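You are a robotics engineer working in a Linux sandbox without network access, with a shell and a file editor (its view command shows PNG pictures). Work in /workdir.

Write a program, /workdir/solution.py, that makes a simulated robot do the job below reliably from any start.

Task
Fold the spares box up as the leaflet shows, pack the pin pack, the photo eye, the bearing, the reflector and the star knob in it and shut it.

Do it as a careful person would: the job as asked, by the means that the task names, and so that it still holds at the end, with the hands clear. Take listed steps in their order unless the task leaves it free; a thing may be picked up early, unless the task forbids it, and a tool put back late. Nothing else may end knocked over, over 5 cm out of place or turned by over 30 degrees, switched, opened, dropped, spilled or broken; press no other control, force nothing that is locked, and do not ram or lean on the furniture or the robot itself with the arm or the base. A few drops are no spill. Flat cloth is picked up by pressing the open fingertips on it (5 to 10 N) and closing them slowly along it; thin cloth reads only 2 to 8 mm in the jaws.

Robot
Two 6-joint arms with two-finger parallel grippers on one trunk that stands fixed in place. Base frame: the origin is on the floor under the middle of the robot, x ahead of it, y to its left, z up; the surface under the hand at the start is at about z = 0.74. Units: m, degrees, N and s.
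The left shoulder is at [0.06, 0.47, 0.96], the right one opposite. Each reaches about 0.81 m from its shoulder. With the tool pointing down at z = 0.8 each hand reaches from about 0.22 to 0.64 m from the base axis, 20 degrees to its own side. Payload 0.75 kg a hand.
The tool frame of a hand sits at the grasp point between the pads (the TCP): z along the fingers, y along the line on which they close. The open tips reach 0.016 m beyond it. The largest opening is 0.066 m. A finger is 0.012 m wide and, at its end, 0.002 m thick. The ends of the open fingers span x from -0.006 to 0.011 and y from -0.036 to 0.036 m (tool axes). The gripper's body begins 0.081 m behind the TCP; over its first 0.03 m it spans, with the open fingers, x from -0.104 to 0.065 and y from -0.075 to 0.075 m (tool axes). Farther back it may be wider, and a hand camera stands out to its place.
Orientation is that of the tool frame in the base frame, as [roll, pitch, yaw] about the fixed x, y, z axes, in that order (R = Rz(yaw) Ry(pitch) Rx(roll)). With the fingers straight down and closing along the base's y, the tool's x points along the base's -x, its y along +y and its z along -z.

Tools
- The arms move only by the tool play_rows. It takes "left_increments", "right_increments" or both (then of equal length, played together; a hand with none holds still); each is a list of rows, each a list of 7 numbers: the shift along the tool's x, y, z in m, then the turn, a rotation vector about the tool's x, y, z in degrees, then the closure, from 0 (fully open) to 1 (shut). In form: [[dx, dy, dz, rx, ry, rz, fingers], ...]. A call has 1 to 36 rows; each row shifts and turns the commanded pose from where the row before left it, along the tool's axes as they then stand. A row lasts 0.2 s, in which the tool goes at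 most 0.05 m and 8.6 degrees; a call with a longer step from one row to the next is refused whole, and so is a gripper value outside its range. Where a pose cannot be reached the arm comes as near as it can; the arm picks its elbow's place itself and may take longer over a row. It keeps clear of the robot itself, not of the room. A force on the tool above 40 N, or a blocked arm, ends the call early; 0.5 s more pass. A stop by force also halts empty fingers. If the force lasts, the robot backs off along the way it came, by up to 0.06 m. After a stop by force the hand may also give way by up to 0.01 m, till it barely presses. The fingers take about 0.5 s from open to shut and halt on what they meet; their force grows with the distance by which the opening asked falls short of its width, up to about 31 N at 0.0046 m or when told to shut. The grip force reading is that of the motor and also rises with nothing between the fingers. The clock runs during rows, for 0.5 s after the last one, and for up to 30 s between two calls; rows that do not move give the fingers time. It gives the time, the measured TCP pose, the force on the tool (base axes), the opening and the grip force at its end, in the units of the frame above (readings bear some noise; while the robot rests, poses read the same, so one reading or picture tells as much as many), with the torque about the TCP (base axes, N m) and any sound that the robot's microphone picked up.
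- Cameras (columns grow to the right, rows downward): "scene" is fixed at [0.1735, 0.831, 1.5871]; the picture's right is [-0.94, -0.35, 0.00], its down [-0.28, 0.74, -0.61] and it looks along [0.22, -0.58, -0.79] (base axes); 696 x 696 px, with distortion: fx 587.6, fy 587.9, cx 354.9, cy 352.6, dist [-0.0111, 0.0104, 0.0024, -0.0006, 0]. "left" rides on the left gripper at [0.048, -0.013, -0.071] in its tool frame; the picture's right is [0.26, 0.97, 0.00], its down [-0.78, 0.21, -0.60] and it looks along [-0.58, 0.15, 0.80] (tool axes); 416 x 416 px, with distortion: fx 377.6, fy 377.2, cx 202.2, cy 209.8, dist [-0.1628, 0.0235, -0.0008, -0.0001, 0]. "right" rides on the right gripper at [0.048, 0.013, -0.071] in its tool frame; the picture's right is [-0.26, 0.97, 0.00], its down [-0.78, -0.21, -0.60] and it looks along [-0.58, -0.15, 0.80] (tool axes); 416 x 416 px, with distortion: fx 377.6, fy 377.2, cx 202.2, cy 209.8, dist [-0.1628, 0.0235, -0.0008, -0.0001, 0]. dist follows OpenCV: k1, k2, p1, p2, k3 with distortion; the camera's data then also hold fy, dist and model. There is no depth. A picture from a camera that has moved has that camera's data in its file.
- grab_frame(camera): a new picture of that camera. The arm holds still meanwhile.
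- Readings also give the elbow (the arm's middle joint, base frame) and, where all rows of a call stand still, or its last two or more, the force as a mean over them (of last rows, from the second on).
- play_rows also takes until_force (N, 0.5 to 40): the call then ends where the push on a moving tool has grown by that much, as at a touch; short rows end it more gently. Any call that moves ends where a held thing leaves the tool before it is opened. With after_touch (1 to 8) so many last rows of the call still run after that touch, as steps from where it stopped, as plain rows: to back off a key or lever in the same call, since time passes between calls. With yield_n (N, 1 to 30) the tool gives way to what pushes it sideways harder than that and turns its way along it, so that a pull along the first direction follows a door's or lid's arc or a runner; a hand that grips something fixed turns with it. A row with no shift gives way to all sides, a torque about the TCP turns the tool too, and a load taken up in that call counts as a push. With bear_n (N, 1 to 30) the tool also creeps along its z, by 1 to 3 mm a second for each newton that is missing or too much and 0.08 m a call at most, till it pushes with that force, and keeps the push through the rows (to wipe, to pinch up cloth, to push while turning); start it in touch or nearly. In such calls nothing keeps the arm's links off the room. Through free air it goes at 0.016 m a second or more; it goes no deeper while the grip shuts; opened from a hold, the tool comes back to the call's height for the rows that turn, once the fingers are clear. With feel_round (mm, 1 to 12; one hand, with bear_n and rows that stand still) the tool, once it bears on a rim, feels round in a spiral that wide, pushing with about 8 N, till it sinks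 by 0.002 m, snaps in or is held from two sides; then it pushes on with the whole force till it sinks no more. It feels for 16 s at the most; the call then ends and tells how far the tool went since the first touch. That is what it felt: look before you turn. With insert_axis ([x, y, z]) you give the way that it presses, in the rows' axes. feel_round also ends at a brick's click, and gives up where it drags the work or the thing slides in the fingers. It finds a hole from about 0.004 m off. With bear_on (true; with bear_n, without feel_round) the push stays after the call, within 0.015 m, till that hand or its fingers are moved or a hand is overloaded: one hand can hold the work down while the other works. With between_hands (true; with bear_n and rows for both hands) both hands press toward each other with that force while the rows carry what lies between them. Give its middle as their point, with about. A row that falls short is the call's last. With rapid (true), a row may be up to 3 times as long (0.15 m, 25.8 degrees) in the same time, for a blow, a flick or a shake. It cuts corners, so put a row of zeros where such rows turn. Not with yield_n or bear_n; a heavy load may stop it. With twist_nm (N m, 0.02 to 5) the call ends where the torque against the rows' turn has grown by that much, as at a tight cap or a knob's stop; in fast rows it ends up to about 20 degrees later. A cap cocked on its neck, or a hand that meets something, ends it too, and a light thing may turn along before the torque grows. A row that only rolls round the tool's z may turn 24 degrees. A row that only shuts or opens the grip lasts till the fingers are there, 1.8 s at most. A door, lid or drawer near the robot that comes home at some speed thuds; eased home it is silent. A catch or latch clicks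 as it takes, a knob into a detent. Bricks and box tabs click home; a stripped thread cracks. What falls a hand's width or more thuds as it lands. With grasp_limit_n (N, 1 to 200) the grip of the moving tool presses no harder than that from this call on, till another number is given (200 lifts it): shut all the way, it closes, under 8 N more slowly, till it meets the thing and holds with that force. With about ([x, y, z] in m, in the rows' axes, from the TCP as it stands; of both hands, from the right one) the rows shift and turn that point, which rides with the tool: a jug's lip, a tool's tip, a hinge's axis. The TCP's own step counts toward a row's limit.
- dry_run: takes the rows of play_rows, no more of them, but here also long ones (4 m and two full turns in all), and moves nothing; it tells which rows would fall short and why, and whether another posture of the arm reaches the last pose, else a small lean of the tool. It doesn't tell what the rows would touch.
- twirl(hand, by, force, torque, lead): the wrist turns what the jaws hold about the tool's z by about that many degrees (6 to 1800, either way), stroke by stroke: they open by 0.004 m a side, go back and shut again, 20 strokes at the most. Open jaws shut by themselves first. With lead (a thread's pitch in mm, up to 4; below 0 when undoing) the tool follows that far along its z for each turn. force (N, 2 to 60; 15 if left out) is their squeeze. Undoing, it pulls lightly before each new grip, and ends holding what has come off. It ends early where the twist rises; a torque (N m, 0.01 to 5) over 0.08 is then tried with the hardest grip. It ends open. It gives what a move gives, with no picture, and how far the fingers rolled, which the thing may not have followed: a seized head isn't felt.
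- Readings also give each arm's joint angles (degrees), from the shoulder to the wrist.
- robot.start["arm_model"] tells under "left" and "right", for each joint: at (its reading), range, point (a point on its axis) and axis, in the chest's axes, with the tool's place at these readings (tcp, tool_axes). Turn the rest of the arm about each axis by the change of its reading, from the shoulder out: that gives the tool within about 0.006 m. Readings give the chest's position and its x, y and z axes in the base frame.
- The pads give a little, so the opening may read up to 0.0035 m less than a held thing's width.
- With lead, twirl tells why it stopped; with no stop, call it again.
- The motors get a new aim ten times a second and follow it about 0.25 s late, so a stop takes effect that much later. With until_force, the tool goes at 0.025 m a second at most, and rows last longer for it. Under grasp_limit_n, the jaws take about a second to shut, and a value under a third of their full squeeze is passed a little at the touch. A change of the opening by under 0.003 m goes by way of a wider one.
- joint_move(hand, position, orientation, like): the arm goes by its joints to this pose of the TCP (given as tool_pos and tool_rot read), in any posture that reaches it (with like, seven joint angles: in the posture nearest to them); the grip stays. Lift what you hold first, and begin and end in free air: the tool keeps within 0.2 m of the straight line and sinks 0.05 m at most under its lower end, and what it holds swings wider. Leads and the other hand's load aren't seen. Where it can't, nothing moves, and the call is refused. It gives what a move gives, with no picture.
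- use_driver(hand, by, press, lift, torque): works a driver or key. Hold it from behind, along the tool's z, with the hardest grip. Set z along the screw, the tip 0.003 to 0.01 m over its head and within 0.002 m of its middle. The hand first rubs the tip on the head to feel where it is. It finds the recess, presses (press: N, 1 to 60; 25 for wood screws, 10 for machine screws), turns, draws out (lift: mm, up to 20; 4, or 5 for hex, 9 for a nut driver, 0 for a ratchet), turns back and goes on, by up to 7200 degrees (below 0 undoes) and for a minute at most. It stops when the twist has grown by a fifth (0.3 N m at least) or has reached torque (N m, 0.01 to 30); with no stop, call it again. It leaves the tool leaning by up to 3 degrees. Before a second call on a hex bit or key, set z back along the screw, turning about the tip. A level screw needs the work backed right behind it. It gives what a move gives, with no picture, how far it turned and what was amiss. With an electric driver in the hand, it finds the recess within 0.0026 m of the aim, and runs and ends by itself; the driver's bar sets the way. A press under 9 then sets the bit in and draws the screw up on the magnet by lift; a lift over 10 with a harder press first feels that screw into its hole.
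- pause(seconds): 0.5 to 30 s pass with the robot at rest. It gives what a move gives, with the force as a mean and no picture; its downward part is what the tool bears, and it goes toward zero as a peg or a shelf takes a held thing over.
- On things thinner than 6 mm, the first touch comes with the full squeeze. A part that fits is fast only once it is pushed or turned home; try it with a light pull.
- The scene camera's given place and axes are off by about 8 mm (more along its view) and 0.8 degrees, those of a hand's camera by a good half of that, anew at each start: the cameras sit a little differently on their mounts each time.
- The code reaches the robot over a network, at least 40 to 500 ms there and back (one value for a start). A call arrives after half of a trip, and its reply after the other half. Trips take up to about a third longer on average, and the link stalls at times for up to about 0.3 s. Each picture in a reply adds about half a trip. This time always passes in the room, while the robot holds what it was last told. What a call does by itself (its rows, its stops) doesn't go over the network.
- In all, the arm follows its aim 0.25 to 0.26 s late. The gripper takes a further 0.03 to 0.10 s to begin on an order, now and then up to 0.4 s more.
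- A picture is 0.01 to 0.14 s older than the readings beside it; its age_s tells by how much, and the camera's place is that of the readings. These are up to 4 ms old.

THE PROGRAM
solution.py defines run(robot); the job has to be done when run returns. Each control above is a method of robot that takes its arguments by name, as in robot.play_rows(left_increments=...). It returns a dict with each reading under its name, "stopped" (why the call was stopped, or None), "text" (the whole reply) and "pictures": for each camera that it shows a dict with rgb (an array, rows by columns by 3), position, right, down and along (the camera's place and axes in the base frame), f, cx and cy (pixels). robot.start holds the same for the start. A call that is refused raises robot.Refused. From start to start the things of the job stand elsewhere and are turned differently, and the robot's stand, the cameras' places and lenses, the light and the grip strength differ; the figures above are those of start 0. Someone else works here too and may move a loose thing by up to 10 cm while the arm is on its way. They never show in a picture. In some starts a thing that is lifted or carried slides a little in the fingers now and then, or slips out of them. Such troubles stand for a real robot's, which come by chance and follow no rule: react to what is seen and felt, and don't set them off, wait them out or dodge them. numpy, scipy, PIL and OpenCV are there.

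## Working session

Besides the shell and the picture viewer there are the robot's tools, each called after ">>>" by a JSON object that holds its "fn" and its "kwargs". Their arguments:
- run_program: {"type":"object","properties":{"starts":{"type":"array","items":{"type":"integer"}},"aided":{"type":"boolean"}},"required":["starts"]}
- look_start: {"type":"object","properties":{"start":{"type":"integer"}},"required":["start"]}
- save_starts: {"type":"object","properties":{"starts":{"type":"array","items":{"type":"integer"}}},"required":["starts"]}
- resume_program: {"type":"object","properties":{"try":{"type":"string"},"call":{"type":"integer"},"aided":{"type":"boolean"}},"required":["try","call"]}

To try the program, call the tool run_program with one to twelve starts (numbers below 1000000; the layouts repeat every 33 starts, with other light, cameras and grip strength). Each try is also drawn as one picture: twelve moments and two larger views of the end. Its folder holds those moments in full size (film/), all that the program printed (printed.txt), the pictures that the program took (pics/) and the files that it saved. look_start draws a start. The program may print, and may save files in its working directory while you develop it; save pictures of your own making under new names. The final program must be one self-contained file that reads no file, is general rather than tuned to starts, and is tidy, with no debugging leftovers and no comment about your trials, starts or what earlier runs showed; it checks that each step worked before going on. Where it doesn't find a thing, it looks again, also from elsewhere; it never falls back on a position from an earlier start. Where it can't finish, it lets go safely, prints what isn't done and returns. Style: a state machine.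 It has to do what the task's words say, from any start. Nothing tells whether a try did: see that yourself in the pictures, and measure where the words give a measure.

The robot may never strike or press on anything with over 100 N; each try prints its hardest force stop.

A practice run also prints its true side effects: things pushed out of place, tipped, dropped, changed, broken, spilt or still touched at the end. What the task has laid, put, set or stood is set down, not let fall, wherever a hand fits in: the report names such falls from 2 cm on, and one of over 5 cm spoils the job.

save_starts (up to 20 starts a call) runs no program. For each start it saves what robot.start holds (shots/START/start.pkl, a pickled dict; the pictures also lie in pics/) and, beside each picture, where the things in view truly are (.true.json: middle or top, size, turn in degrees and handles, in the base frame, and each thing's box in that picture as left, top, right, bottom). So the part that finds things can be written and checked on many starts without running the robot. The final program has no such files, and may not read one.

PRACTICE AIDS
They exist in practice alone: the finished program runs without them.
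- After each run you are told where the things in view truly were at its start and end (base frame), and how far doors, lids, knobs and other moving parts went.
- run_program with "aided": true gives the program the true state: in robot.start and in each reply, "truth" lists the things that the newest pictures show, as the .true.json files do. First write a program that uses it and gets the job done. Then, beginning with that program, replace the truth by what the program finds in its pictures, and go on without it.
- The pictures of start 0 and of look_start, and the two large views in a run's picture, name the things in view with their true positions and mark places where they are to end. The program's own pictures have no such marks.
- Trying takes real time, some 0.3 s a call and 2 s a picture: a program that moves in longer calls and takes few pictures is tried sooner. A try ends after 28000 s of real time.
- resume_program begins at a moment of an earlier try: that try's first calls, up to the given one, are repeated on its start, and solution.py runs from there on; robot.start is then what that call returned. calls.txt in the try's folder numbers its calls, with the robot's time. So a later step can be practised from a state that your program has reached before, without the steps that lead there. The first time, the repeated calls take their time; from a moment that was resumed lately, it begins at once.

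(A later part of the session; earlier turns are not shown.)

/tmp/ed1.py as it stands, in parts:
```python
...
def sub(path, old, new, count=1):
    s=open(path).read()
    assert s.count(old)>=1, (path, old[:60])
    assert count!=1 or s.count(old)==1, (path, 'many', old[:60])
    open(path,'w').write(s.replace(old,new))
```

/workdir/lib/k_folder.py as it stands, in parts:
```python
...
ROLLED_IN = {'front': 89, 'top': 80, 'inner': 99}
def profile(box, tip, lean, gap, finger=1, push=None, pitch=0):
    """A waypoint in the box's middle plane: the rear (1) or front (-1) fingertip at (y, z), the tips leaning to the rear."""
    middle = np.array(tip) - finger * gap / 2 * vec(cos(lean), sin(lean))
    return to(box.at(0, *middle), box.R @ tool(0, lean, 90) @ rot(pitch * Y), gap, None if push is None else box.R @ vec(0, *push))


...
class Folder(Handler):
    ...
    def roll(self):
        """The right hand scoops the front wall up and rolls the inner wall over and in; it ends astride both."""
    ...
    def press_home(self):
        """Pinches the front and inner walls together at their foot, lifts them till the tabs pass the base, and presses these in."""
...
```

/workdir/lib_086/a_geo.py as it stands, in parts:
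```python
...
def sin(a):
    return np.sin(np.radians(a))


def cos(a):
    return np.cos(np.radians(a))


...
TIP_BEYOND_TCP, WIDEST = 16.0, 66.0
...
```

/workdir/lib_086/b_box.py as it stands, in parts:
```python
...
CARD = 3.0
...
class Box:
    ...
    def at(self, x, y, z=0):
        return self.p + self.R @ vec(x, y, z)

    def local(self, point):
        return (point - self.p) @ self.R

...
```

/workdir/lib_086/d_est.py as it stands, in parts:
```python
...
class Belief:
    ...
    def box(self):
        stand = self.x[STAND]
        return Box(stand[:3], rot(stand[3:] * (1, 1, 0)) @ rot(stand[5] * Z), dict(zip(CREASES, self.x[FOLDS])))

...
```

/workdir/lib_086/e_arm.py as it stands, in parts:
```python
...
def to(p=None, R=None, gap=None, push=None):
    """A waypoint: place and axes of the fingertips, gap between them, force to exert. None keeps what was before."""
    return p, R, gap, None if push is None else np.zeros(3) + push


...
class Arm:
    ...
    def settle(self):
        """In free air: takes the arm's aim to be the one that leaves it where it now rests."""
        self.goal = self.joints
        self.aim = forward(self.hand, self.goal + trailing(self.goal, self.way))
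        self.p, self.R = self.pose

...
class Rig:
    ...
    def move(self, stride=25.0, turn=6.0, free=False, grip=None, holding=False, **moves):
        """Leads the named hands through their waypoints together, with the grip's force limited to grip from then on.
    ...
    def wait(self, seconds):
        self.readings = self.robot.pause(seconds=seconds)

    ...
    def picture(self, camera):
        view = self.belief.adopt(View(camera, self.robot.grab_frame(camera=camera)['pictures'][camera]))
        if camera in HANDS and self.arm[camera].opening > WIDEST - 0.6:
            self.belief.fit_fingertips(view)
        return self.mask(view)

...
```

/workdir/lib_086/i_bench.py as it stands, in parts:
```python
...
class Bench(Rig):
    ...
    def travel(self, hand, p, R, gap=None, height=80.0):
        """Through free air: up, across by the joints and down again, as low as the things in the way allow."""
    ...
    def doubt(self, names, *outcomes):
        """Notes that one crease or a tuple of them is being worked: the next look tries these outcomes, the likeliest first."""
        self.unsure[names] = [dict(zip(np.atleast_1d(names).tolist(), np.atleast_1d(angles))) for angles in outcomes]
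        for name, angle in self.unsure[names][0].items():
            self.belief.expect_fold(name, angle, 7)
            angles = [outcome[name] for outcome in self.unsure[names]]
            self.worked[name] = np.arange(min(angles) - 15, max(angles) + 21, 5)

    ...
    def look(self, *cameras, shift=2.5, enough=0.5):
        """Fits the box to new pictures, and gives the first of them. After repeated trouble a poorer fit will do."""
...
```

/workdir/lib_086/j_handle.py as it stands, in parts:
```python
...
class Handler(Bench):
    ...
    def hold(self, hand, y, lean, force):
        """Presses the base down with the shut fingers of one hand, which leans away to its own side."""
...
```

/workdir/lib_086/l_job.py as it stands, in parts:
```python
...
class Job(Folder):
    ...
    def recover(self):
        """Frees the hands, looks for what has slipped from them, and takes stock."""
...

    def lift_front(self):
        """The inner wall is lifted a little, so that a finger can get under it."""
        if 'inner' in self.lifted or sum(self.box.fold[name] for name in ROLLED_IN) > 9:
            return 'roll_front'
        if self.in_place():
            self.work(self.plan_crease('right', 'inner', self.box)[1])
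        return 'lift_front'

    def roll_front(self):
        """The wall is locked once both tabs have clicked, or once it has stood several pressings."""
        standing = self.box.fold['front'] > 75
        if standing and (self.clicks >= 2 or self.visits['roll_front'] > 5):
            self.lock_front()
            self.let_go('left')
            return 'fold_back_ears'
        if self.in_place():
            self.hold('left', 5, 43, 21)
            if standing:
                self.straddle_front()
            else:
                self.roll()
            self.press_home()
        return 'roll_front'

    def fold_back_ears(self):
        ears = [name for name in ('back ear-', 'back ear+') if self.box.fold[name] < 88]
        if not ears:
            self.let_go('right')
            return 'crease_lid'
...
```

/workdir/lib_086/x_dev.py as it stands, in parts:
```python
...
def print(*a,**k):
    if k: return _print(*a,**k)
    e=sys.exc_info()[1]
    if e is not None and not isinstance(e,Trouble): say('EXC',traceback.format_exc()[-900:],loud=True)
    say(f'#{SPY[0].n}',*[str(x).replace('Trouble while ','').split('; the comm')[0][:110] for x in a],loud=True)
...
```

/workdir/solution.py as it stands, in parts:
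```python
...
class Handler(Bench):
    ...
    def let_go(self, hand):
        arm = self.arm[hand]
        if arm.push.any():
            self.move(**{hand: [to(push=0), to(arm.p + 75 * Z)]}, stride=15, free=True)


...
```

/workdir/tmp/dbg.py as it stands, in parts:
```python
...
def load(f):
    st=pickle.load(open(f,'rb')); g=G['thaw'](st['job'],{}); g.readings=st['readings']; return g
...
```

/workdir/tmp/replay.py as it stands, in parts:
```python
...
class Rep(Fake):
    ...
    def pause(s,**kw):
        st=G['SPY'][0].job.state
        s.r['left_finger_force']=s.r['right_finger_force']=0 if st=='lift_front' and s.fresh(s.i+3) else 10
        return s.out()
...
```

```bash
cd /workdir && cat > dev/e_roll11.py <<'EOF'

def peek(g,tag,cams=('scene',)):
    for c in cams: g.picture(c)
    a=g.arm['right']; p,R=a.pose; b=g.box; y=R[:,1]*np.sign(R[:,1]@b.R[:,1]); tip=b.local(p+y*a.opening/2); f=np.array(g.readings['right_contact_force'])@b.R; s=g.robot
    say(f"#{s.n} {tag} tip {tip[1]:.0f},{tip[2]:.0f} gap {a.opening:.0f} F {f[1]:.0f},{f[2]:.0f} |",*[f"{s.fold[k]:.0f}{'' if s.seen.get(k,-9)>s.n-2 else '?'}({g.box.fold[k]:.0f})" for k in ('front','top','inner')],loud=True)
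def wake(g):
    g.readings=g.robot.pause(seconds=0.5)
    for a in g.arm.values(): a.gap=a.order=min(a.opening,WIDEST); a.settle()
def roll2(self,slow=True):
    arm = self.arm['right']
    arc = ((104, 5, 42), (42, 16, 42), (38, 40, 42), (38, 65, 40), (38, 86, 35))
    def scoop():
        return [profile(self.box, (-79 - r * cos(a), CARD / 2 + r * sin(a)), lean, 0) for r, a, lean in arc]
    self.travel('right', scoop()[0][0] + 60 * Z, scoop()[0][1], WIDEST)
    self.look('right', shift=2)
    self.move(right=[to(gap=0), to(), to(scoop()[0][0] + 10 * Z), scoop()[0]], stride=10, free=True, grip=200)
    self.doubt(tuple(ROLLED_IN), tuple(ROLLED_IN.values()),
               (50, 50, 47), (51, 31, 69), (50, 20, 40), (50, 0, 48), (52,33,81), (42, 5, 20), (22, 4, 15), (3, 2, 12))
    self.move(right=scoop()[1:], stride=8, turn=4, grip=200)
    peek(self,'scooped')
    way=[(-83,51,40,0,(0,0)),(-84,51,40,26,(0,0)),(-84,45,20,26,(0,-5)),(-84,39,5,26,(0,-7)),(-84,31,0,24,(0,-5)),(-83,25,0,17,(0,-3)),(-82,22,0,12,(0,0))]
    self.move(right=[profile(self.box,(y,z),lean,gap,-1,push) for y,z,lean,gap,push in way], stride=4, turn=4); peek(self,'tight')
    self.move(right=[to(self.box.at(0,-77,22),gap=0),to(),to()],grip=200); peek(self,'shut',('scene','left'))
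    self.wait(5)
    self.move(right=[to(gap=20),to(),to()]); peek(self,'opened')
    self.move(right=[to(self.box.at(0,-73,7))],stride=4); peek(self,'down',('scene','left'))
def main(g):
    wake(g); g.hold('left', 5, 43, 21); g.roll(); g.press_home(); say('clicks',g.clicks,loud=True); peek(g,'first')
    roll2(g); g.press_home(); say('clicks',g.clicks,loud=True); peek(g,'second')
    for i in range(2):
        if g.clicks<2:
            try:
                g.roll(); peek(g,'rolled'); g.press_home()
            except Trouble as t:
                say('trouble',t,loud=True); peek(g,'trouble'); g.recover(); g.hold('left', 5, 43, 21)
            say('clicks',g.clicks,loud=True); peek(g,'done')
EOF
./mk -r rep115/ck_360 -e dev/e_roll11.py
```

```text
(no output)
```

>>> {"fn": "resume_program", "kwargs": {"try": "086_start115", "call": 291, "aided": true}}

```text
start 115: the program ran to its end; ended at 766 s after 94 calls; force stops 0; side effects: spares is still touched; picture: runs/090_start115/film.png
truly, at the start (base frame, m): spares box middle [0.387, 0.267, 0.741], turned 26.0 degrees; pin pack middle [0.595, -0.081, 0.751], turned 114.0 degrees; spares box inside top [0.386, 0.269, 0.743], turned 26.0 degrees; photo eye middle [0.297, -0.046, 0.75], turned -89.0 degrees; bearing middle [0.481, -0.213, 0.748], turned 0.0 degrees; reflector middle [0.396, -0.013, 0.748], turned 115.0 degrees; star knob middle [0.483, -0.11, 0.752], turned 65.0 degrees; spares box left side middle [0.288, 0.22, 0.741], turned to 0.0 degrees (shut 90.0, open 0.0); spares box front wall middle [0.431, 0.176, 0.741], turned to -0.0 degrees (shut 90.0, open 0.0); spares box left front ear middle [0.334, 0.126, 0.741], turned to -0.0 degrees (shut 90.0, open 0.0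); spares box wall top middle [0.442, 0.152, 0.741], turned to -0.0 degrees (shut 90.0, open 0.0); spares box back wall middle [0.343, 0.359, 0.741], turned to -0.0 degrees (shut 90.0, open 0.0); spares box left back ear middle [0.245, 0.311, 0.741], turned to 0.0 degrees (shut 90.0, open 0.0); spares box inner wall middle [0.453, 0.129, 0.741], turned to 0.0 degrees (shut 90.0, open 0.0); spares box right side middle [0.485, 0.315, 0.741], turned to 0.0 degrees (shut 90.0, open 0.0); spares box right front ear middle [0.53, 0.221, 0.741], turned to -0.0 degrees (shut 90.0, open 0.0)
truly, at the end (base frame, m): spares box middle [0.389, 0.007, 0.741], turned -2.0 degrees; pin pack middle [0.388, -0.251, 0.751], turned 35.0 degrees; spares box inside top [0.389, 0.008, 0.743], turned -2.0 degrees; photo eye middle [0.535, -0.271, 0.75], turned -155.0 degrees; bearing middle [0.481, -0.213, 0.748], turned 0.0 degrees; reflector middle [0.554, -0.172, 0.748], turned 31.0 degrees; star knob middle [0.57, -0.085, 0.752], turned 61.0 degrees; spares box back wall middle [0.393, 0.108, 0.741], turned to 0.1 degrees (shut 90.0, open 0.0); spares box right side middle [0.475, 0.003, 0.764], turned to 90.5 degrees (shut 90.0, open 0.0); spares box left side middle [0.302, 0.01, 0.764], turned to 90.6 degrees (shut 90.0, open 0.0); spares box right front ear middle [0.443, -0.073, 0.764], turned to 87.1 degrees (shut 90.0, open 0.0); spares box left front ear middle [0.328, -0.068, 0.764], turned to 87.2 degrees (shut 90.0, open 0.0); spares box front wall middle [0.385, -0.089, 0.757], turned to 42.7 degrees (shut 90.0, open 0.0); spares box inner wall middle [0.385, -0.087, 0.789], turned to 77.0 degrees (shut 90.0, open 0.0); spares box right back ear middle [0.489, 0.102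, 0.764], turned to -24.3 degrees (shut 90.0, open 0.0); spares box left back ear middle [0.294, 0.109, 0.764], turned to -28.1 degrees (shut 90.0, open 0.0)
truly, parts that move: spares box left side turns from 90 (shut) to 0 (open) degrees: 0 at the start, 0 to 91.1 on the way, 90.6 at the end; spares box front wall turns from 90 (shut) to 0 (open) degrees: -0 at the start, -0 to 90.7 on the way, 42.7 at the end; spares box left front ear turns from 90 (shut) to 0 (open) degrees: -0 at the start, -0 to 90 on the way, 87.2 at the end; spares box wall top turns from 90 (shut) to 0 (open) degrees: -0 at the start, -0.4 to 60.5 on the way, 33.7 at the end; spares box back wall turns from 90 (shut) to 0 (open) degrees: -0 at the start, -0 to 0.1 on the way, 0.1 at the end; spares box left back ear turns from 90 (shut) to 0 (open) degrees: 0 at the start, -28.2 to 0 on the way, -28.1 at the end; spares box inner wall turns from 90 (shut) to 0 (open) degrees: 0 at the start, 0 to 137.7 on the way, 77 at the end; spares box right side turns from 90 (shut) to 0 (open) degrees: 0 at the start, 0 to 91.1 on the way, 90.5 at the end
clicks 0
#387 first tip -139,126 gap 66 F 8,-2 | 45(44) 4(18) 50(39)
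#392 scooped tip -86,35 gap 0 F -9,2 | 84(89) 4(80) 50(99)
#394 tight tip -65,29 gap 16 F 4,13 | 90(89) 16(80) 138(99)
#397 shut tip -67,29 gap 14 F 9,3 | 91(89) 24(80) 135(99)
#400 opened tip -64,29 gap 20 F 6,1 | 88(89) 33(80) 119(99)
#403 down tip -61,7 gap 21 F -9,3 | 90(89) 32(80) 128(99)
clicks 0
#414 second tip -142,126 gap 66 F 8,-1 | 52(53) 34(37) 77(74)
trouble the inner wall does not go down
#421 trouble tip -59,49 gap 27 F -11,25 | 47(89) 38(80) 87(99)
clicks 0
#434 done tip -449,225 gap 66 F 0,0 | 44(47) 34?(51) 77(59)
trouble the inner wall does not go down
#441 trouble tip -60,49 gap 27 F -12,24 | 48(89) 39(80) 86(99)
clicks 0
#454 done tip -448,225 gap 66 F 0,0 | 43(43) 34?(36) 77(77)
END #454 t=766 real 307s cpu 17s roll_front {'survey': 1, 'calibrate': 2, 'make_room': 1, 'fold_sides': 12, 'clear_stand': 3, 'fold_front_ears': 6, 'lift_front': 3, 'roll_front': 1}
```

```bash
cd /workdir && ./mk final && grep -h "^END" runs/*/printed.txt 2>/dev/null | grep -c lift_front; for f in runs/0[4-8]*/printed.txt; do l=$(grep "^END" $f | grep -o "'lift_front': [0-9]*, 'roll_front': [0-9]*"); [ -n "$l" ] && echo "$(dirname $f | cut -d/ -f2) $l"; done | awk '{print $1,$3,$5}' | column -c 200; ls runs | tail -60 | column -c 200
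```

```text
77bash: column: command not found
bash: column: command not found
```

```bash
cd /workdir && sed -n 80,160p lib/x_dev.py; grep -n "lift_front\|roll_front" -A3 /tmp/r/log.txt | head -60
```

```text
def fitted(g,r,*a,**k):
    if r.agreement()<0.55: say(f'  #{g.robot.n} poor fit {r.matched.sum()}/{r.missed.sum()}')
spy_on(Bench,'best_fit',after=fitted)
for nm in ('stow','take'): spy_on(Handler,nm,before=lambda g,*a,nm=nm:say(f' #{g.robot.n} {nm}',a[0].name,a[0].p[:2],*([a[1].hand,np.array(a[1][2:]),*a[2:]] if nm!='shift' else [])))
for nm in ('carry','drag'): spy_on(Handler,nm,before=lambda g,a,nm=nm:say(f' #{g.robot.n} {nm} from',g.box.p[:2],round(g.box.yaw),'to',getattr(a,'p',a)[:2]))
spy_on(Folder,'work',before=lambda g,c,*a:say(f' #{g.robot.n} work {c.name} {c.fold:.0f} along{c.along} pitch{c.pitch} at',g.box.p[:2],round(g.box.yaw)))
for nm in ('turn_ear','sweep','roll','straddle_front','lift_lid','push_up','lean_lid','tuck'): spy_on(Folder,nm,before=lambda g,*a,nm=nm:say(f' #{g.robot.n} {nm}',*a))
spy_on(Rig,'insist',after=lambda g,r,h,*a:say('   insist',h,r,g.arm[h].push))
def spotted(g,r,p,view,reach,*a):
    s=SPY[0]; t=s.parts.get(p.name)
    if view.camera!='scene' or not r or not t or np.linalg.norm((from_metres(t['centre'])-p.p)[:2])>12: say(f'   spot {p.name} {view.camera[0]} {r}',*([p.p[:2],'err',(from_metres(t['centre'])-p.p)[:2],round(wrap(t['yaw']-p.yaw,180)) if p.period else '',f"z{t['centre'][2]*1000-740:.0f} tilt{t['tilt']}"] if t and p.p is not None else []))
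spy_on(Bench,'spot',after=spotted)
SPY=[]
def print(*a,**k):
    if k: return _print(*a,**k)
    e=sys.exc_info()[1]
    if e is not None and not isinstance(e,Trouble): say('EXC',traceback.format_exc()[-900:],loud=True)
    say(f'#{SPY[0].n}',*[str(x).replace('Trouble while ','').split('; the comm')[0][:110] for x in a],loud=True)
def stepping(g):
    s=g.robot
    pickle.dump(dict(job=freeze(g,{}),readings=slim(g.readings),n=s.n,fold=s.fold,box=s.box,parts=s.parts),open(f'ck_{s.n}.pkl','wb'))
    tag='recover' if g.shaken else g.state
    if tag!=getattr(s,'tag_'): say(f"#{s.n} t={g.readings['time']:.0f} [{time.time()-T0:.0f}s cpu {time.process_time()-C0:.0f}] {tag}",loud=False); s.tag_=tag
    if not g.shaken and g.visits[g.state]>=LIMIT.get(g.state,99) and g.state in SKIP:
        say(f'#{s.n} SKIP {g.state}',loud=True); g.state=list(g.STATES)[list(g.STATES).index(g.state)+1]
        for h in HANDS: g.let_go(h)
    if STOP and g.state==STOP and not g.shaken: raise KeyboardInterrupt
spy_on(Job,'step',before=stepping)
def run(robot):
    global T0,C0
    T0=time.time(); C0=time.process_time(); spy=Spy(robot); spy.tag_=None; SPY[:]=[spy]
    if RESUME:
        import base64; st=min((pickle.loads(base64.b64decode(r)) for r in RESUME.split()),key=lambda st:abs(st['readings']['time']-robot.start['time'])/100+np.linalg.norm(np.subtract(st['readings']['left_tool_pos'],robot.start['left_tool_pos']))+np.linalg.norm(np.subtract(st['readings']['right_tool_pos'],robot.start['right_tool_pos']))); say('resumed',st['n'],st['readings']['time'],robot.start['time']); g=thaw(st['job'],{}); g.robot=spy; g.readings=st['readings']; spy.fold,spy.box,spy.n,spy.parts=st['fold'],st['box'],st['n'],st['parts']
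        for old,new in zip(g.parts,spare_parts()): old.__dict__.update({k:v for k,v in new.__dict__.items() if k not in('p','yaw','packed','fallen')})
    else: g=Job(spy)
    spy.job=g
    import os; say('cwd',os.getcwd(),sys.argv)
    if 'variant' in globals(): say('variant',variant(g),loud=True)
    try: main(g) if 'main' in globals() else g.run()
    except KeyboardInterrupt: pass
    except Exception: say(traceback.format_exc()[-1500:],loud=True)
    finally:
        say(f"END #{spy.n} t={g.readings['time']:.0f} real {time.time()-T0:.0f}s cpu {time.process_time()-C0:.0f}s",g.state,dict(g.visits),loud=True)
        pickle.dump(spy.log,open('log.pkl','wb')); pickle.dump(spy.calls,open('calls.pkl','wb'))
135:#315 t=287 [24s cpu 37] lift_front
136- #315 work inner 0 along0 pitch0 at [385.7   6.7] -2
137-      [291_right off 1] R [-0.3  0.1 -0.1  1.   0.8 -2.8] [-3.6  1.4 -2.6 -0.6 -0.   0.1] L [-0.1 -0.4  0.8  0.6 -0.4 -2. ] [-4.6  0.4  8.5  0.4  0.6 -0.5] box [385.7   6.7] -2.3
138-  #318 look r 68/3  
--
150:#360 t=313 [26s cpu 39] roll_front
151-      [327_left off 7] R [-0.3  0.2 -0.1  1.   0.9 -2.8] [-3.6  1.5 -2.5 -0.6 -0.   0.2] L [-0.1 -0.4  0.8  0.6 -0.3 -2. ] [-4.6  0.4  8.5  0.4  0.6 -0.5] box [385.8   7.2] -2.4
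152-      [328_scene off 0] R [-0.3  0.2 -0.1  1.   0.9 -2.8] [-3.6  1.5 -2.5 -0.6 -0.   0.2] L [-0.1 -0.4  0.8  0.6 -0.3 -2. ] [-4.6  0.4  8.5  0.4  0.6 -0.5] box [385.8   7.2] -2.4
153-  #364 look l+s 466/62  
--
182:END #442 t=427 real 38s cpu 59s roll_front {'survey': 1, 'calibrate': 2, 'make_room': 1, 'fold_sides': 12, 'clear_stand': 3, 'fold_front_ears': 6, 'lift_front': 3, 'roll_front': 4}
```

```bash
cd /workdir && for f in runs/0[4-8]*/printed.txt; do l=$(grep "^END" $f | grep -o "'lift_front': [0-9]*, 'roll_front': [0-9]*"); [ -n "$l" ] && echo "$(dirname $f | cut -d/ -f2) $l"; done | tr -d "',:" | awk '{printf "%s:%s/%s  ", $1,$3,$5} END{print ""}' | sed 's/_start/_/g' | fold -w 200; sed -n 135,160p /tmp/r/log.txt | cut -c1-150; ls runs/086_start115 | head -20; ls runs/085* -d
```

```text
063_2:2/3  063_4:3/3  063_6:2/3  064_3:2/1  065_10:3/2  066_17:2/4  066_25:2/2  066_26:3/2  066_29:3/4  066_30:2/2  066_32:4/2  066_33:2/2  066_34:2/2  066_38:2/2  066_48:3/2  066_49:2/2  067_35:2/2  
067_36:2/2  067_37:2/4  067_39:2/2  067_40:1/5  067_41:2/2  067_42:4/2  067_44:2/3  067_45:2/2  067_46:3/2  067_47:2/2  068_51:2/2  068_52:2/2  068_54:2/2  068_55:2/2  068_56:2/3  068_57:2/2  068_60:2
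/2  068_61:2/2  068_64:2/3  068_70:2/2  068_74:2/2  068_79:2/2  069_66:2/2  069_67:2/2  069_68:2/2  069_69:2/2  069_71:2/2  069_72:2/2  069_73:2/2  069_75:2/2  069_76:2/4  069_77:2/3  069_78:2/2  082_
53:2/2  082_58:2/2  082_59:2/2  082_62:2/2  082_63:2/2  082_65:2/2  082_75:2/2  082_80:2/2  082_81:2/3  082_82:2/2  082_83:2/2  082_85:2/2  085_101:2/2  085_104:2/2  085_107:2/2  085_212:2/2  085_213:
2/2  085_214:2/2  085_215:2/2  085_216:2/2  085_217:2/3  085_218:2/2  085_219:2/2  085_220:2/2  088_115:3/1  089_115:3/1  
#315 t=287 [24s cpu 37] lift_front
 #315 work inner 0 along0 pitch0 at [385.7   6.7] -2
      [291_right off 1] R [-0.3  0.1 -0.1  1.   0.8 -2.8] [-3.6  1.4 -2.6 -0.6 -0.   0.1] L [-0.1 -0.4  0.8  0.6 -0.4 -2. ] [-4.6  0.4  8.5  0.4  0.6 
  #318 look r 68/3  
      [293_right off 1] R [-0.3  0.2 -0.1  1.   0.9 -2.8] [-3.6  1.4 -2.6 -0.6 -0.   0.1] L [-0.1 -0.4  0.8  0.6 -0.4 -2. ] [-4.6  0.4  8.5  0.4  0.6 
  #320 look r 55/3  
      [307_right off 2] R [-0.3  0.2 -0.1  1.   0.9 -2.8] [-3.6  1.4 -2.6 -0.6 -0.   0.2] L [-0.1 -0.4  0.8  0.6 -0.4 -2. ] [-4.6  0.4  8.5  0.4  0.6 
      [308_scene off 0] R [-0.3  0.2 -0.1  1.   0.9 -2.8] [-3.6  1.4 -2.6 -0.6 -0.   0.2] L [-0.1 -0.4  0.8  0.6 -0.4 -2. ] [-4.6  0.4  8.5  0.4  0.6 
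  #339 look r+s 496/18  ->inner=8
 #339 work inner 0 along0 pitch0 at [385.4   6.3] -2
      [310_right off 3] R [-0.3  0.2 -0.1  1.   0.9 -2.8] [-3.6  1.4 -2.6 -0.6 -0.   0.2] L [-0.1 -0.4  0.8  0.6 -0.3 -2. ] [-4.6  0.4  8.5  0.4  0.6 
  #341 look r 51/1  
      [323_right off 1] R [-0.3  0.2 -0.1  1.   0.9 -2.8] [-3.6  1.4 -2.6 -0.6 -0.   0.2] L [-0.1 -0.4  0.8  0.6 -0.3 -2. ] [-4.6  0.4  8.5  0.4  0.6 
      [324_scene off 0] R [-0.3  0.2 -0.1  1.   0.9 -2.8] [-3.6  1.4 -2.6 -0.6 -0.   0.2] L [-0.1 -0.4  0.8  0.6 -0.3 -2. ] [-4.6  0.4  8.5  0.4  0.6 
  #360 look r+s 483/16  ->inner=22
#360 t=313 [26s cpu 39] roll_front
      [327_left off 7] R [-0.3  0.2 -0.1  1.   0.9 -2.8] [-3.6  1.5 -2.5 -0.6 -0.   0.2] L [-0.1 -0.4  0.8  0.6 -0.3 -2. ] [-4.6  0.4  8.5  0.4  0.6 -
      [328_scene off 0] R [-0.3  0.2 -0.1  1.   0.9 -2.8] [-3.6  1.5 -2.5 -0.6 -0.   0.2] L [-0.1 -0.4  0.8  0.6 -0.3 -2. ] [-4.6  0.4  8.5  0.4  0.6 
  #364 look l+s 466/62  
 #366 roll
      [332_right off 3] R [-0.3  0.2 -0.1  1.1  0.9 -2.8] [-3.6  1.5 -2.5 -0.6 -0.   0.2] L [-0.1 -0.4  0.7  0.6 -0.2 -2. ] [-4.5  0.5  8.5  0.4  0.5 
  #368 look r 46/23  
      [349_right off 2] R [-0.3  0.2 -0.1  1.   0.9 -2.8] [-3.6  1.5 -2.6 -0.6 -0.   0.2] L [-0.  -0.4  0.7  0.6 -0.3 -2. ] [-4.5  0.5  8.5  0.4  0.5 
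      [350_scene off 0] R [-0.3  0.2 -0.1  1.   0.9 -2.8] [-3.6  1.5 -2.6 -0.6 -0.   0.2] L [-0.  -0.4  0.7  0.6 -0.3 -2. ] [-4.5  0.5  8.5  0.4  0.5 
  #385 look r+s 409/109  ->front=45 ->top=16 ->inner=36
 #385 roll
calls.txt
film
film.png
pics
printed.txt
solution.py
runs/085_start101
runs/085_start104
runs/085_start107
runs/085_start212
runs/085_start213
runs/085_start214
runs/085_start215
runs/085_start216
runs/085_start217
runs/085_start218
runs/085_start219
runs/085_start220
```

```bash
cd /workdir && for d in runs/06[3-9]_* runs/082_* runs/085_*; do f=$d/log.txt; [ -f $f ] || continue; l=$(awk '/\] lift_front/{on=1} /\] fold_back_ears/{on=0} on' $f | grep -o -e "->inner=[0-9-]*" -e "->top=[0-9-]*" -e "->front=[0-9-]*" -e "[0-9] roll$" -e "straddle" -e "inner=[0-9]*([0-9]*)" -e "does not go down" -e "tips up"| tr '\n' ' ' | sed 's/->inner=/i/g; s/->top=/t/g; s/->front=/f/g; s/[0-9] roll/R/g'); [ -n "$l" ] && echo "$(basename $d | sed 's/_start/_/') $l"; done | cut -c1-150 | awk '{n=gsub(/ R/," R"); if (n>1 || /straddle/ || $3!="R") print; else s=s" "$2} END{print "plain:",s}'
```

```text
063_2 i15 R inner=98(13) f1 t82 i98 R inner=100(14) f3 t80 i100 
063_4 i1 i14 R inner=97(15) f0 t82 i97 R inner=98(15) f1 t80 i98 
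063_6 i13 R inner=98(17) f-0 t82 i98 R inner=100(17) f1 t79 i100 
065_10 i12 R f84 t80 i99 R f84 t80 i99 
066_17 i13 R inner=39(99) f46 t18 i39 R inner=39(99) inner=39(99) f46 t18 i39 R inner=39(99) inner=39(99) f46 t18 i39 
066_26 i2 i10 R f89 t80 i99 
066_29 i7 i29 R inner=30(45) f48 t13 i30 R inner=31(45) does not go down inner=43(59) f43 t22 i43 inner=44(59) R inner=45(59) does not go down inner=4
066_32 i1 i3 i14 R f90 t80 i99 
066_48 i1 i13 R f91 t80 i99 
067_37 inner=17(10) i17 R inner=16(10) f90 t80 i99 straddle f90 t80 i99 straddle 
067_40 R f2 t-8 i7 R f1 t-7 i7 R f3 t-1 i12 R inner=12(0) f90 t80 i99 
067_42 i1 i1 i13 R 
067_44 i14 R f90 t80 i99 straddle 
067_46 i-8 inner=4(14) i4 R inner=18(14) f89 t80 i99 
067_47 inner=18(12) i18 R inner=17(12) f90 t80 i99 
068_52 inner=15(10) i15 R inner=15(10) f90 t80 i99 
068_54 inner=15(8) i15 R inner=15(8) 
068_56 inner=16(8) i16 inner=16(8) R inner=15(8) f90 t80 i99 straddle f90 t80 i99 
068_60 inner=16(11) i16 R inner=17(11) 
068_61 inner=15(10) i15 inner=15(10) R inner=15(10) 
068_64 inner=15(7) i15 R inner=15(7) f89 t57 i99 straddle 
068_79 inner=16(9) i16 inner=17(9) R inner=16(9) f90 t57 i99 
069_66 inner=15(8) i15 R inner=15(8) 
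069_67 inner=16(12) i16 R inner=16(12) 
069_68 inner=17(10) i17 R inner=16(10) 
069_69 inner=17(10) i17 R inner=17(10) 
069_75 inner=14(10) i14 R inner=14(10) 
069_76 inner=15(11) i15 R inner=15(11) f91 t80 i99 straddle f91 t80 i99 straddle 
069_77 inner=15(10) i15 R inner=15(10) f90 t80 i99 straddle 
069_78 inner=17(11) i17 R inner=17(11) 
082_59 inner=16(12) i16 R inner=16(12) 
082_63 inner=16(7) i16 R inner=15(7) 
082_75 inner=14(5) i14 R inner=14(5) 
082_80 inner=15(10) i15 R inner=14(10) 
082_81 inner=13(9) i13 R inner=14(9) f92 t67 i99 straddle 
082_83 inner=14(6) i14 R inner=14(6) 
085_215 inner=16(11) i16 R inner=15(11) 
085_216 inner=15(7) i15 R inner=16(7) 
085_217 inner=13(2) i13 R inner=12(2) f90 t80 i99 straddle 
085_218 inner=14(8) i14 R inner=14(8) 
085_219 inner=16(10) i16 R inner=15(10) 
085_220 inner=14(7) i14 R inner=14(7) 
plain:  i13 i13 i10 i11 i12 i14 i13 i9 i16 i15 i13 i14 i14 i14 i16 i15 i16 i14 i15 i14 i13 i14 i15 i15 i14 i13 i15 i17 i14 i15 i15 i16
```

```bash
cd /workdir && sed -n 268,296p runs/086_start115/calls.txt | cut -c1-110; ls runs/rep115 | tr '\n' ' '; python - <<'EOF'
import pickle
for n in (315,339,360):
    try:
        st=pickle.load(open(f'runs/rep115/ck_{n}.pkl','rb')); print(n,st['readings']['time'])
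    except Exception as e: print(n,e)
EOF
ls /tmp/r | tr '\n' ' '
```

```text
268 524.8 s play_rows
269 526.1 s play_rows
270 528.4 s play_rows
271 532.2 s pause
272 533.5 s play_rows
273 537.2 s play_rows
274 537.4 s grab_frame
275 537.6 s grab_frame
276 539.4 s play_rows
277 539.6 s grab_frame
278 540.6 s play_rows
279 542.5 s play_rows
280 543.4 s play_rows
281 544.3 s play_rows
282 545.2 s play_rows
283 546.1 s play_rows
284 547.0 s play_rows
285 548.3 s play_rows
286 550.6 s play_rows
287 554.3 s pause
288 555.6 s play_rows
289 559.4 s play_rows
290 559.5 s grab_frame
291 559.8 s grab_frame
292 564.6 s play_rows
293 569.5 s play_rows
294 569.7 s grab_frame
295 570.0 s grab_frame
296 572.3 s play_rows
ck_360.pkl 315 [Errno 2] No such file or directory: 'runs/rep115/ck_315.pkl'
339 [Errno 2] No such file or directory: 'runs/rep115/ck_339.pkl'
360 312.7999999999908
calls.pkl ck_0.pkl ck_10.pkl ck_107.pkl ck_118.pkl ck_141.pkl ck_159.pkl ck_189.pkl ck_19.pkl ck_207.pkl ck_224.pkl ck_235.pkl ck_247.pkl ck_258.pkl ck_269.pkl ck_280.pkl ck_289.pkl ck_3.pkl ck_304.pkl ck_314.pkl ck_315.pkl ck_339.pkl ck_360.pkl ck_385.pkl ck_404.pkl ck_42.pkl ck_424.pkl ck_60.pkl ck_90.pkl log.pkl log.txt 
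```

```bash
cd /workdir && cp /tmp/r/ck_339.pkl /tmp/r/ck_315.pkl runs/rep115/ && python - <<'EOF'
exec(open('/tmp/ed1.py').read())
sub('lib/l_job.py','''        """The inner wall is lifted a little, so that a finger can get under it."""
        if 'inner' in self.lifted or sum(self.box.fold[name] for name in ROLLED_IN) > 9:''','''        """The inner wall is lifted just enough for a finger to get under it; bent further, it would no longer fold the wall's top."""
        if 'inner' in self.lifted or sum(self.box.fold[name] for name in ROLLED_IN) > 5:''')
EOF
diff lib lib_086; ./mk -s fold_back_ears -r rep115/ck_339
```

```text
diff lib/l_job.py lib_086/l_job.py
220,221c220,221
<         """The inner wall is lifted just enough for a finger to get under it; bent further, it would no longer fold the wall's top."""
<         if 'inner' in self.lifted or sum(self.box.fold[name] for name in ROLLED_IN) > 5:
---
>         """The inner wall is lifted a little, so that a finger can get under it."""
>         if 'inner' in self.lifted or sum(self.box.fold[name] for name in ROLLED_IN) > 9:
```

>>> {"fn": "resume_program", "kwargs": {"try": "086_start115", "call": 275, "aided": true}}

```text
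start 115: the program ran to its end; ended at 595 s after 26 calls; force stops 0; side effects: none; picture: runs/091_start115/film.png
truly, at the start (base frame, m): spares box middle [0.387, 0.267, 0.741], turned 26.0 degrees; pin pack middle [0.595, -0.081, 0.751], turned 114.0 degrees; spares box inside top [0.386, 0.269, 0.743], turned 26.0 degrees; photo eye middle [0.297, -0.046, 0.75], turned -89.0 degrees; bearing middle [0.481, -0.213, 0.748], turned 0.0 degrees; reflector middle [0.396, -0.013, 0.748], turned 115.0 degrees; star knob middle [0.483, -0.11, 0.752], turned 65.0 degrees; spares box left side middle [0.288, 0.22, 0.741], turned to 0.0 degrees (shut 90.0, open 0.0); spares box front wall middle [0.431, 0.176, 0.741], turned to -0.0 degrees (shut 90.0, open 0.0); spares box left front ear middle [0.334, 0.126, 0.741], turned to -0.0 degrees (shut 90.0, open 0.0); spares box wall top middle [0.442, 0.152, 0.741], turned to -0.0 degrees (shut 90.0, open 0.0); spares box back wall middle [0.343, 0.359, 0.741], turned to -0.0 degrees (shut 90.0, open 0.0); spares box left back ear middle [0.245, 0.311, 0.741], turned to 0.0 degrees (shut 90.0, open 0.0); spares box inner wall middle [0.453, 0.129, 0.741], turned to 0.0 degrees (shut 90.0, open 0.0); spares box right side middle [0.485, 0.315, 0.741], turned to 0.0 degrees (shut 90.0, open 0.0); spares box right front ear middle [0.53, 0.221, 0.741], turned to -0.0 degrees (shut 90.0, open 0.0)
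truly, at the end (base frame, m): spares box middle [0.389, 0.006, 0.741], turned -2.0 degrees; pin pack middle [0.388, -0.251, 0.751], turned 35.0 degrees; spares box inside top [0.39, 0.007, 0.743], turned -2.0 degrees; photo eye middle [0.535, -0.271, 0.75], turned -155.0 degrees; bearing middle [0.481, -0.213, 0.748], turned 0.0 degrees; reflector middle [0.554, -0.172, 0.748], turned 31.0 degrees; star knob middle [0.57, -0.085, 0.752], turned 61.0 degrees; spares box wall top middle [0.387, -0.07, 0.787], turned to 79.7 degrees (shut 90.0, open 0.0); spares box left side middle [0.303, 0.008, 0.764], turned to 90.0 degrees (shut 90.0, open 0.0); spares box inner wall middle [0.387, -0.067, 0.766], turned to 99.3 degrees (shut 90.0, open 0.0); spares box right side middle [0.476, 0.003, 0.764], turned to 90.0 degrees (shut 90.0, open 0.0); spares box front wall middle [0.387, -0.074, 0.764], turned to 89.5 degrees (shut 90.0, open 0.0); spares box back wall middle [0.393, 0.107, 0.742], turned to 0.0 degrees (shut 90.0, open 0.0); spares box left front ear middle [0.329, -0.068, 0.764], turned to 89.6 degrees (shut 90.0, open 0.0); spares box right front ear middle [0.445, -0.072, 0.764], turned to 89.6 degrees (shut 90.0, open 0.0); spares box left back ear middle [0.294, 0.107, 0.764], turned to -28.2 degrees (shut 90.0, open 0.0)
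truly, parts that move: spares box left side turns from 90 (shut) to 0 (open) degrees: 0 at the start, 0 to 154 on the way, 90 at the end; spares box front wall turns from 90 (shut) to 0 (open) degrees: -0 at the start, -0.1 to 90 on the way, 89.5 at the end; spares box left front ear turns from 90 (shut) to 0 (open) degrees: -0 at the start, -56.9 to 148.3 on the way, 89.6 at the end; spares box wall top turns from 90 (shut) to 0 (open) degrees: -0 at the start, -0.1 to 96.7 on the way, 79.7 at the end; spares box back wall turns from 90 (shut) to 0 (open) degrees: -0 at the start, -0 to 1.3 on the way, 0 at the end; spares box left back ear turns from 90 (shut) to 0 (open) degrees: 0 at the start, -56.8 to 0.2 on the way, -28.2 at the end; spares box inner wall turns from 90 (shut) to 0 (open) degrees: 0 at the start, -0.1 to 109.9 on the way, 99.3 at the end; spares box right side turns from 90 (shut) to 0 (open) degrees: 0 at the start, 0 to 151.7 on the way, 90 at the end
END #365 t=595 real 97s cpu 1s fold_back_ears {'survey': 1, 'calibrate': 2, 'make_room': 1, 'fold_sides': 12, 'clear_stand': 3, 'fold_front_ears': 6, 'lift_front': 3, 'roll_front': 2, 'fold_back_ears': 1}
```

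```bash
cd /workdir && python - <<'EOF'
exec(open('/tmp/ed1.py').read())
sub('lib/l_job.py','''    def lift_front(self):
        """The inner wall is lifted just enough for a finger to get under it; bent further, it would no longer fold the wall's top."""
        if 'inner' in self.lifted or sum(self.box.fold[name] for name in ROLLED_IN) > 5:
''','''    def front_rise(self):
        return sum(self.box.fold[name] for name in ROLLED_IN)

    def lift_front(self):
        """The inner wall is lifted just enough for a finger to get under it; bent further, it would no longer fold the wall's top."""
        if 'inner' in self.lifted or self.front_rise() > (9 if self.visits['roll_front'] else 5):
''')
sub('lib/l_job.py','''            self.press_home()
        return 'roll_front'
''','''            self.press_home()
            if self.front_rise() < 9:
                self.lifted.discard('inner')
                self.let_go('left')
                return 'lift_front'
        return 'roll_front'
''')
EOF
diff lib lib_086; grep -n "def let_go" -A14 lib/*.py; grep -n "class Crease" -A22 lib/f_fold.py; ./mk -e dev/v4.py; timeout 400 tmp/fall 0 3 5 8 14 21 2>&1 | tail -20; ./mk final; awk 'length>140' solution.py
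```

```text
diff lib/l_job.py lib_086/l_job.py
219,221d218
<     def front_rise(self):
<         return sum(self.box.fold[name] for name in ROLLED_IN)
< 
223,224c220,221
<         """The inner wall is lifted just enough for a finger to get under it; bent further, it would no longer fold the wall's top."""
<         if 'inner' in self.lifted or self.front_rise() > (9 if self.visits['roll_front'] else 5):
---
>         """The inner wall is lifted a little, so that a finger can get under it."""
>         if 'inner' in self.lifted or sum(self.box.fold[name] for name in ROLLED_IN) > 9:
244,247d240
<             if self.front_rise() < 9:
<                 self.lifted.discard('inner')
<                 self.let_go('left')
<                 return 'lift_front'
lib/j_handle.py:279:    def let_go(self, hand):
lib/j_handle.py-280-        arm = self.arm[hand]
lib/j_handle.py-281-        if arm.push.any():
lib/j_handle.py-282-            self.move(**{hand: [to(push=0), to(arm.p + 75 * Z)]}, stride=15, free=True)
5:class Crease:
6-    """The upright plane across a crease whose parent panel lies on the table: u points outwards, z up.
7-
8-    The inner finger stands on the parent and the outer finger works the flap. Roll swings the tips outwards.
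9-    """
10-
11-    def __init__(self, box, hand, name, along, pitch, lifted):
12-        self.hand, self.name, self.along, self.pitch, self.lifted = hand, name, along, pitch, lifted
13-        self.follow(box)
14-        facing = bearing(self.origin - SHOULDER[hand])
15-        self.side = 1 if abs(wrap(self.heading - 90 - facing)) < 90 else -1
16-
17-    def follow(self, box):
18-        """Takes place and fold from the box. The inner wall and the narrow wall top before it count as one flap.
19-
20-        Small folds are hard to see, so they go by whether the flap has been felt to lift.
21-        """
22-        parent, at, out, _ = PANELS['top' if self.name == 'inner' else self.name]
23-        self.length = (np.subtract(PANELS[self.name][3], at) @ out).max()
24-        self.fold = box.fold[self.name] if box.fold[self.name] > (20 if self.lifted else 30) else 10.0 * self.lifted
25-        self.origin = box.on(parent, *(at + self.along * vec(-out[1], out[0]))) * (1, 1, 0)
26-        self.heading = bearing(box.R @ vec(*out, 0))
27-
0 rows 3307 pics 134 shifts 5 carry 1 drag 0 END #646 t=661 
3 rows 3137 pics 133 shifts 4 carry 1 drag 0 END #632 t=627 
5 rows 3259 pics 134 shifts 5 carry 1 drag 0 END #641 t=652 
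8 rows 3641 pics 135 shifts 6 carry 1 drag 0 END #668 t=728 
14 rows 3255 pics 133 shifts 4 carry 1 drag 0 END #633 t=651 
21 rows 2985 pics 132 shifts 3 carry 1 drag 0 END #618 t=597 
```

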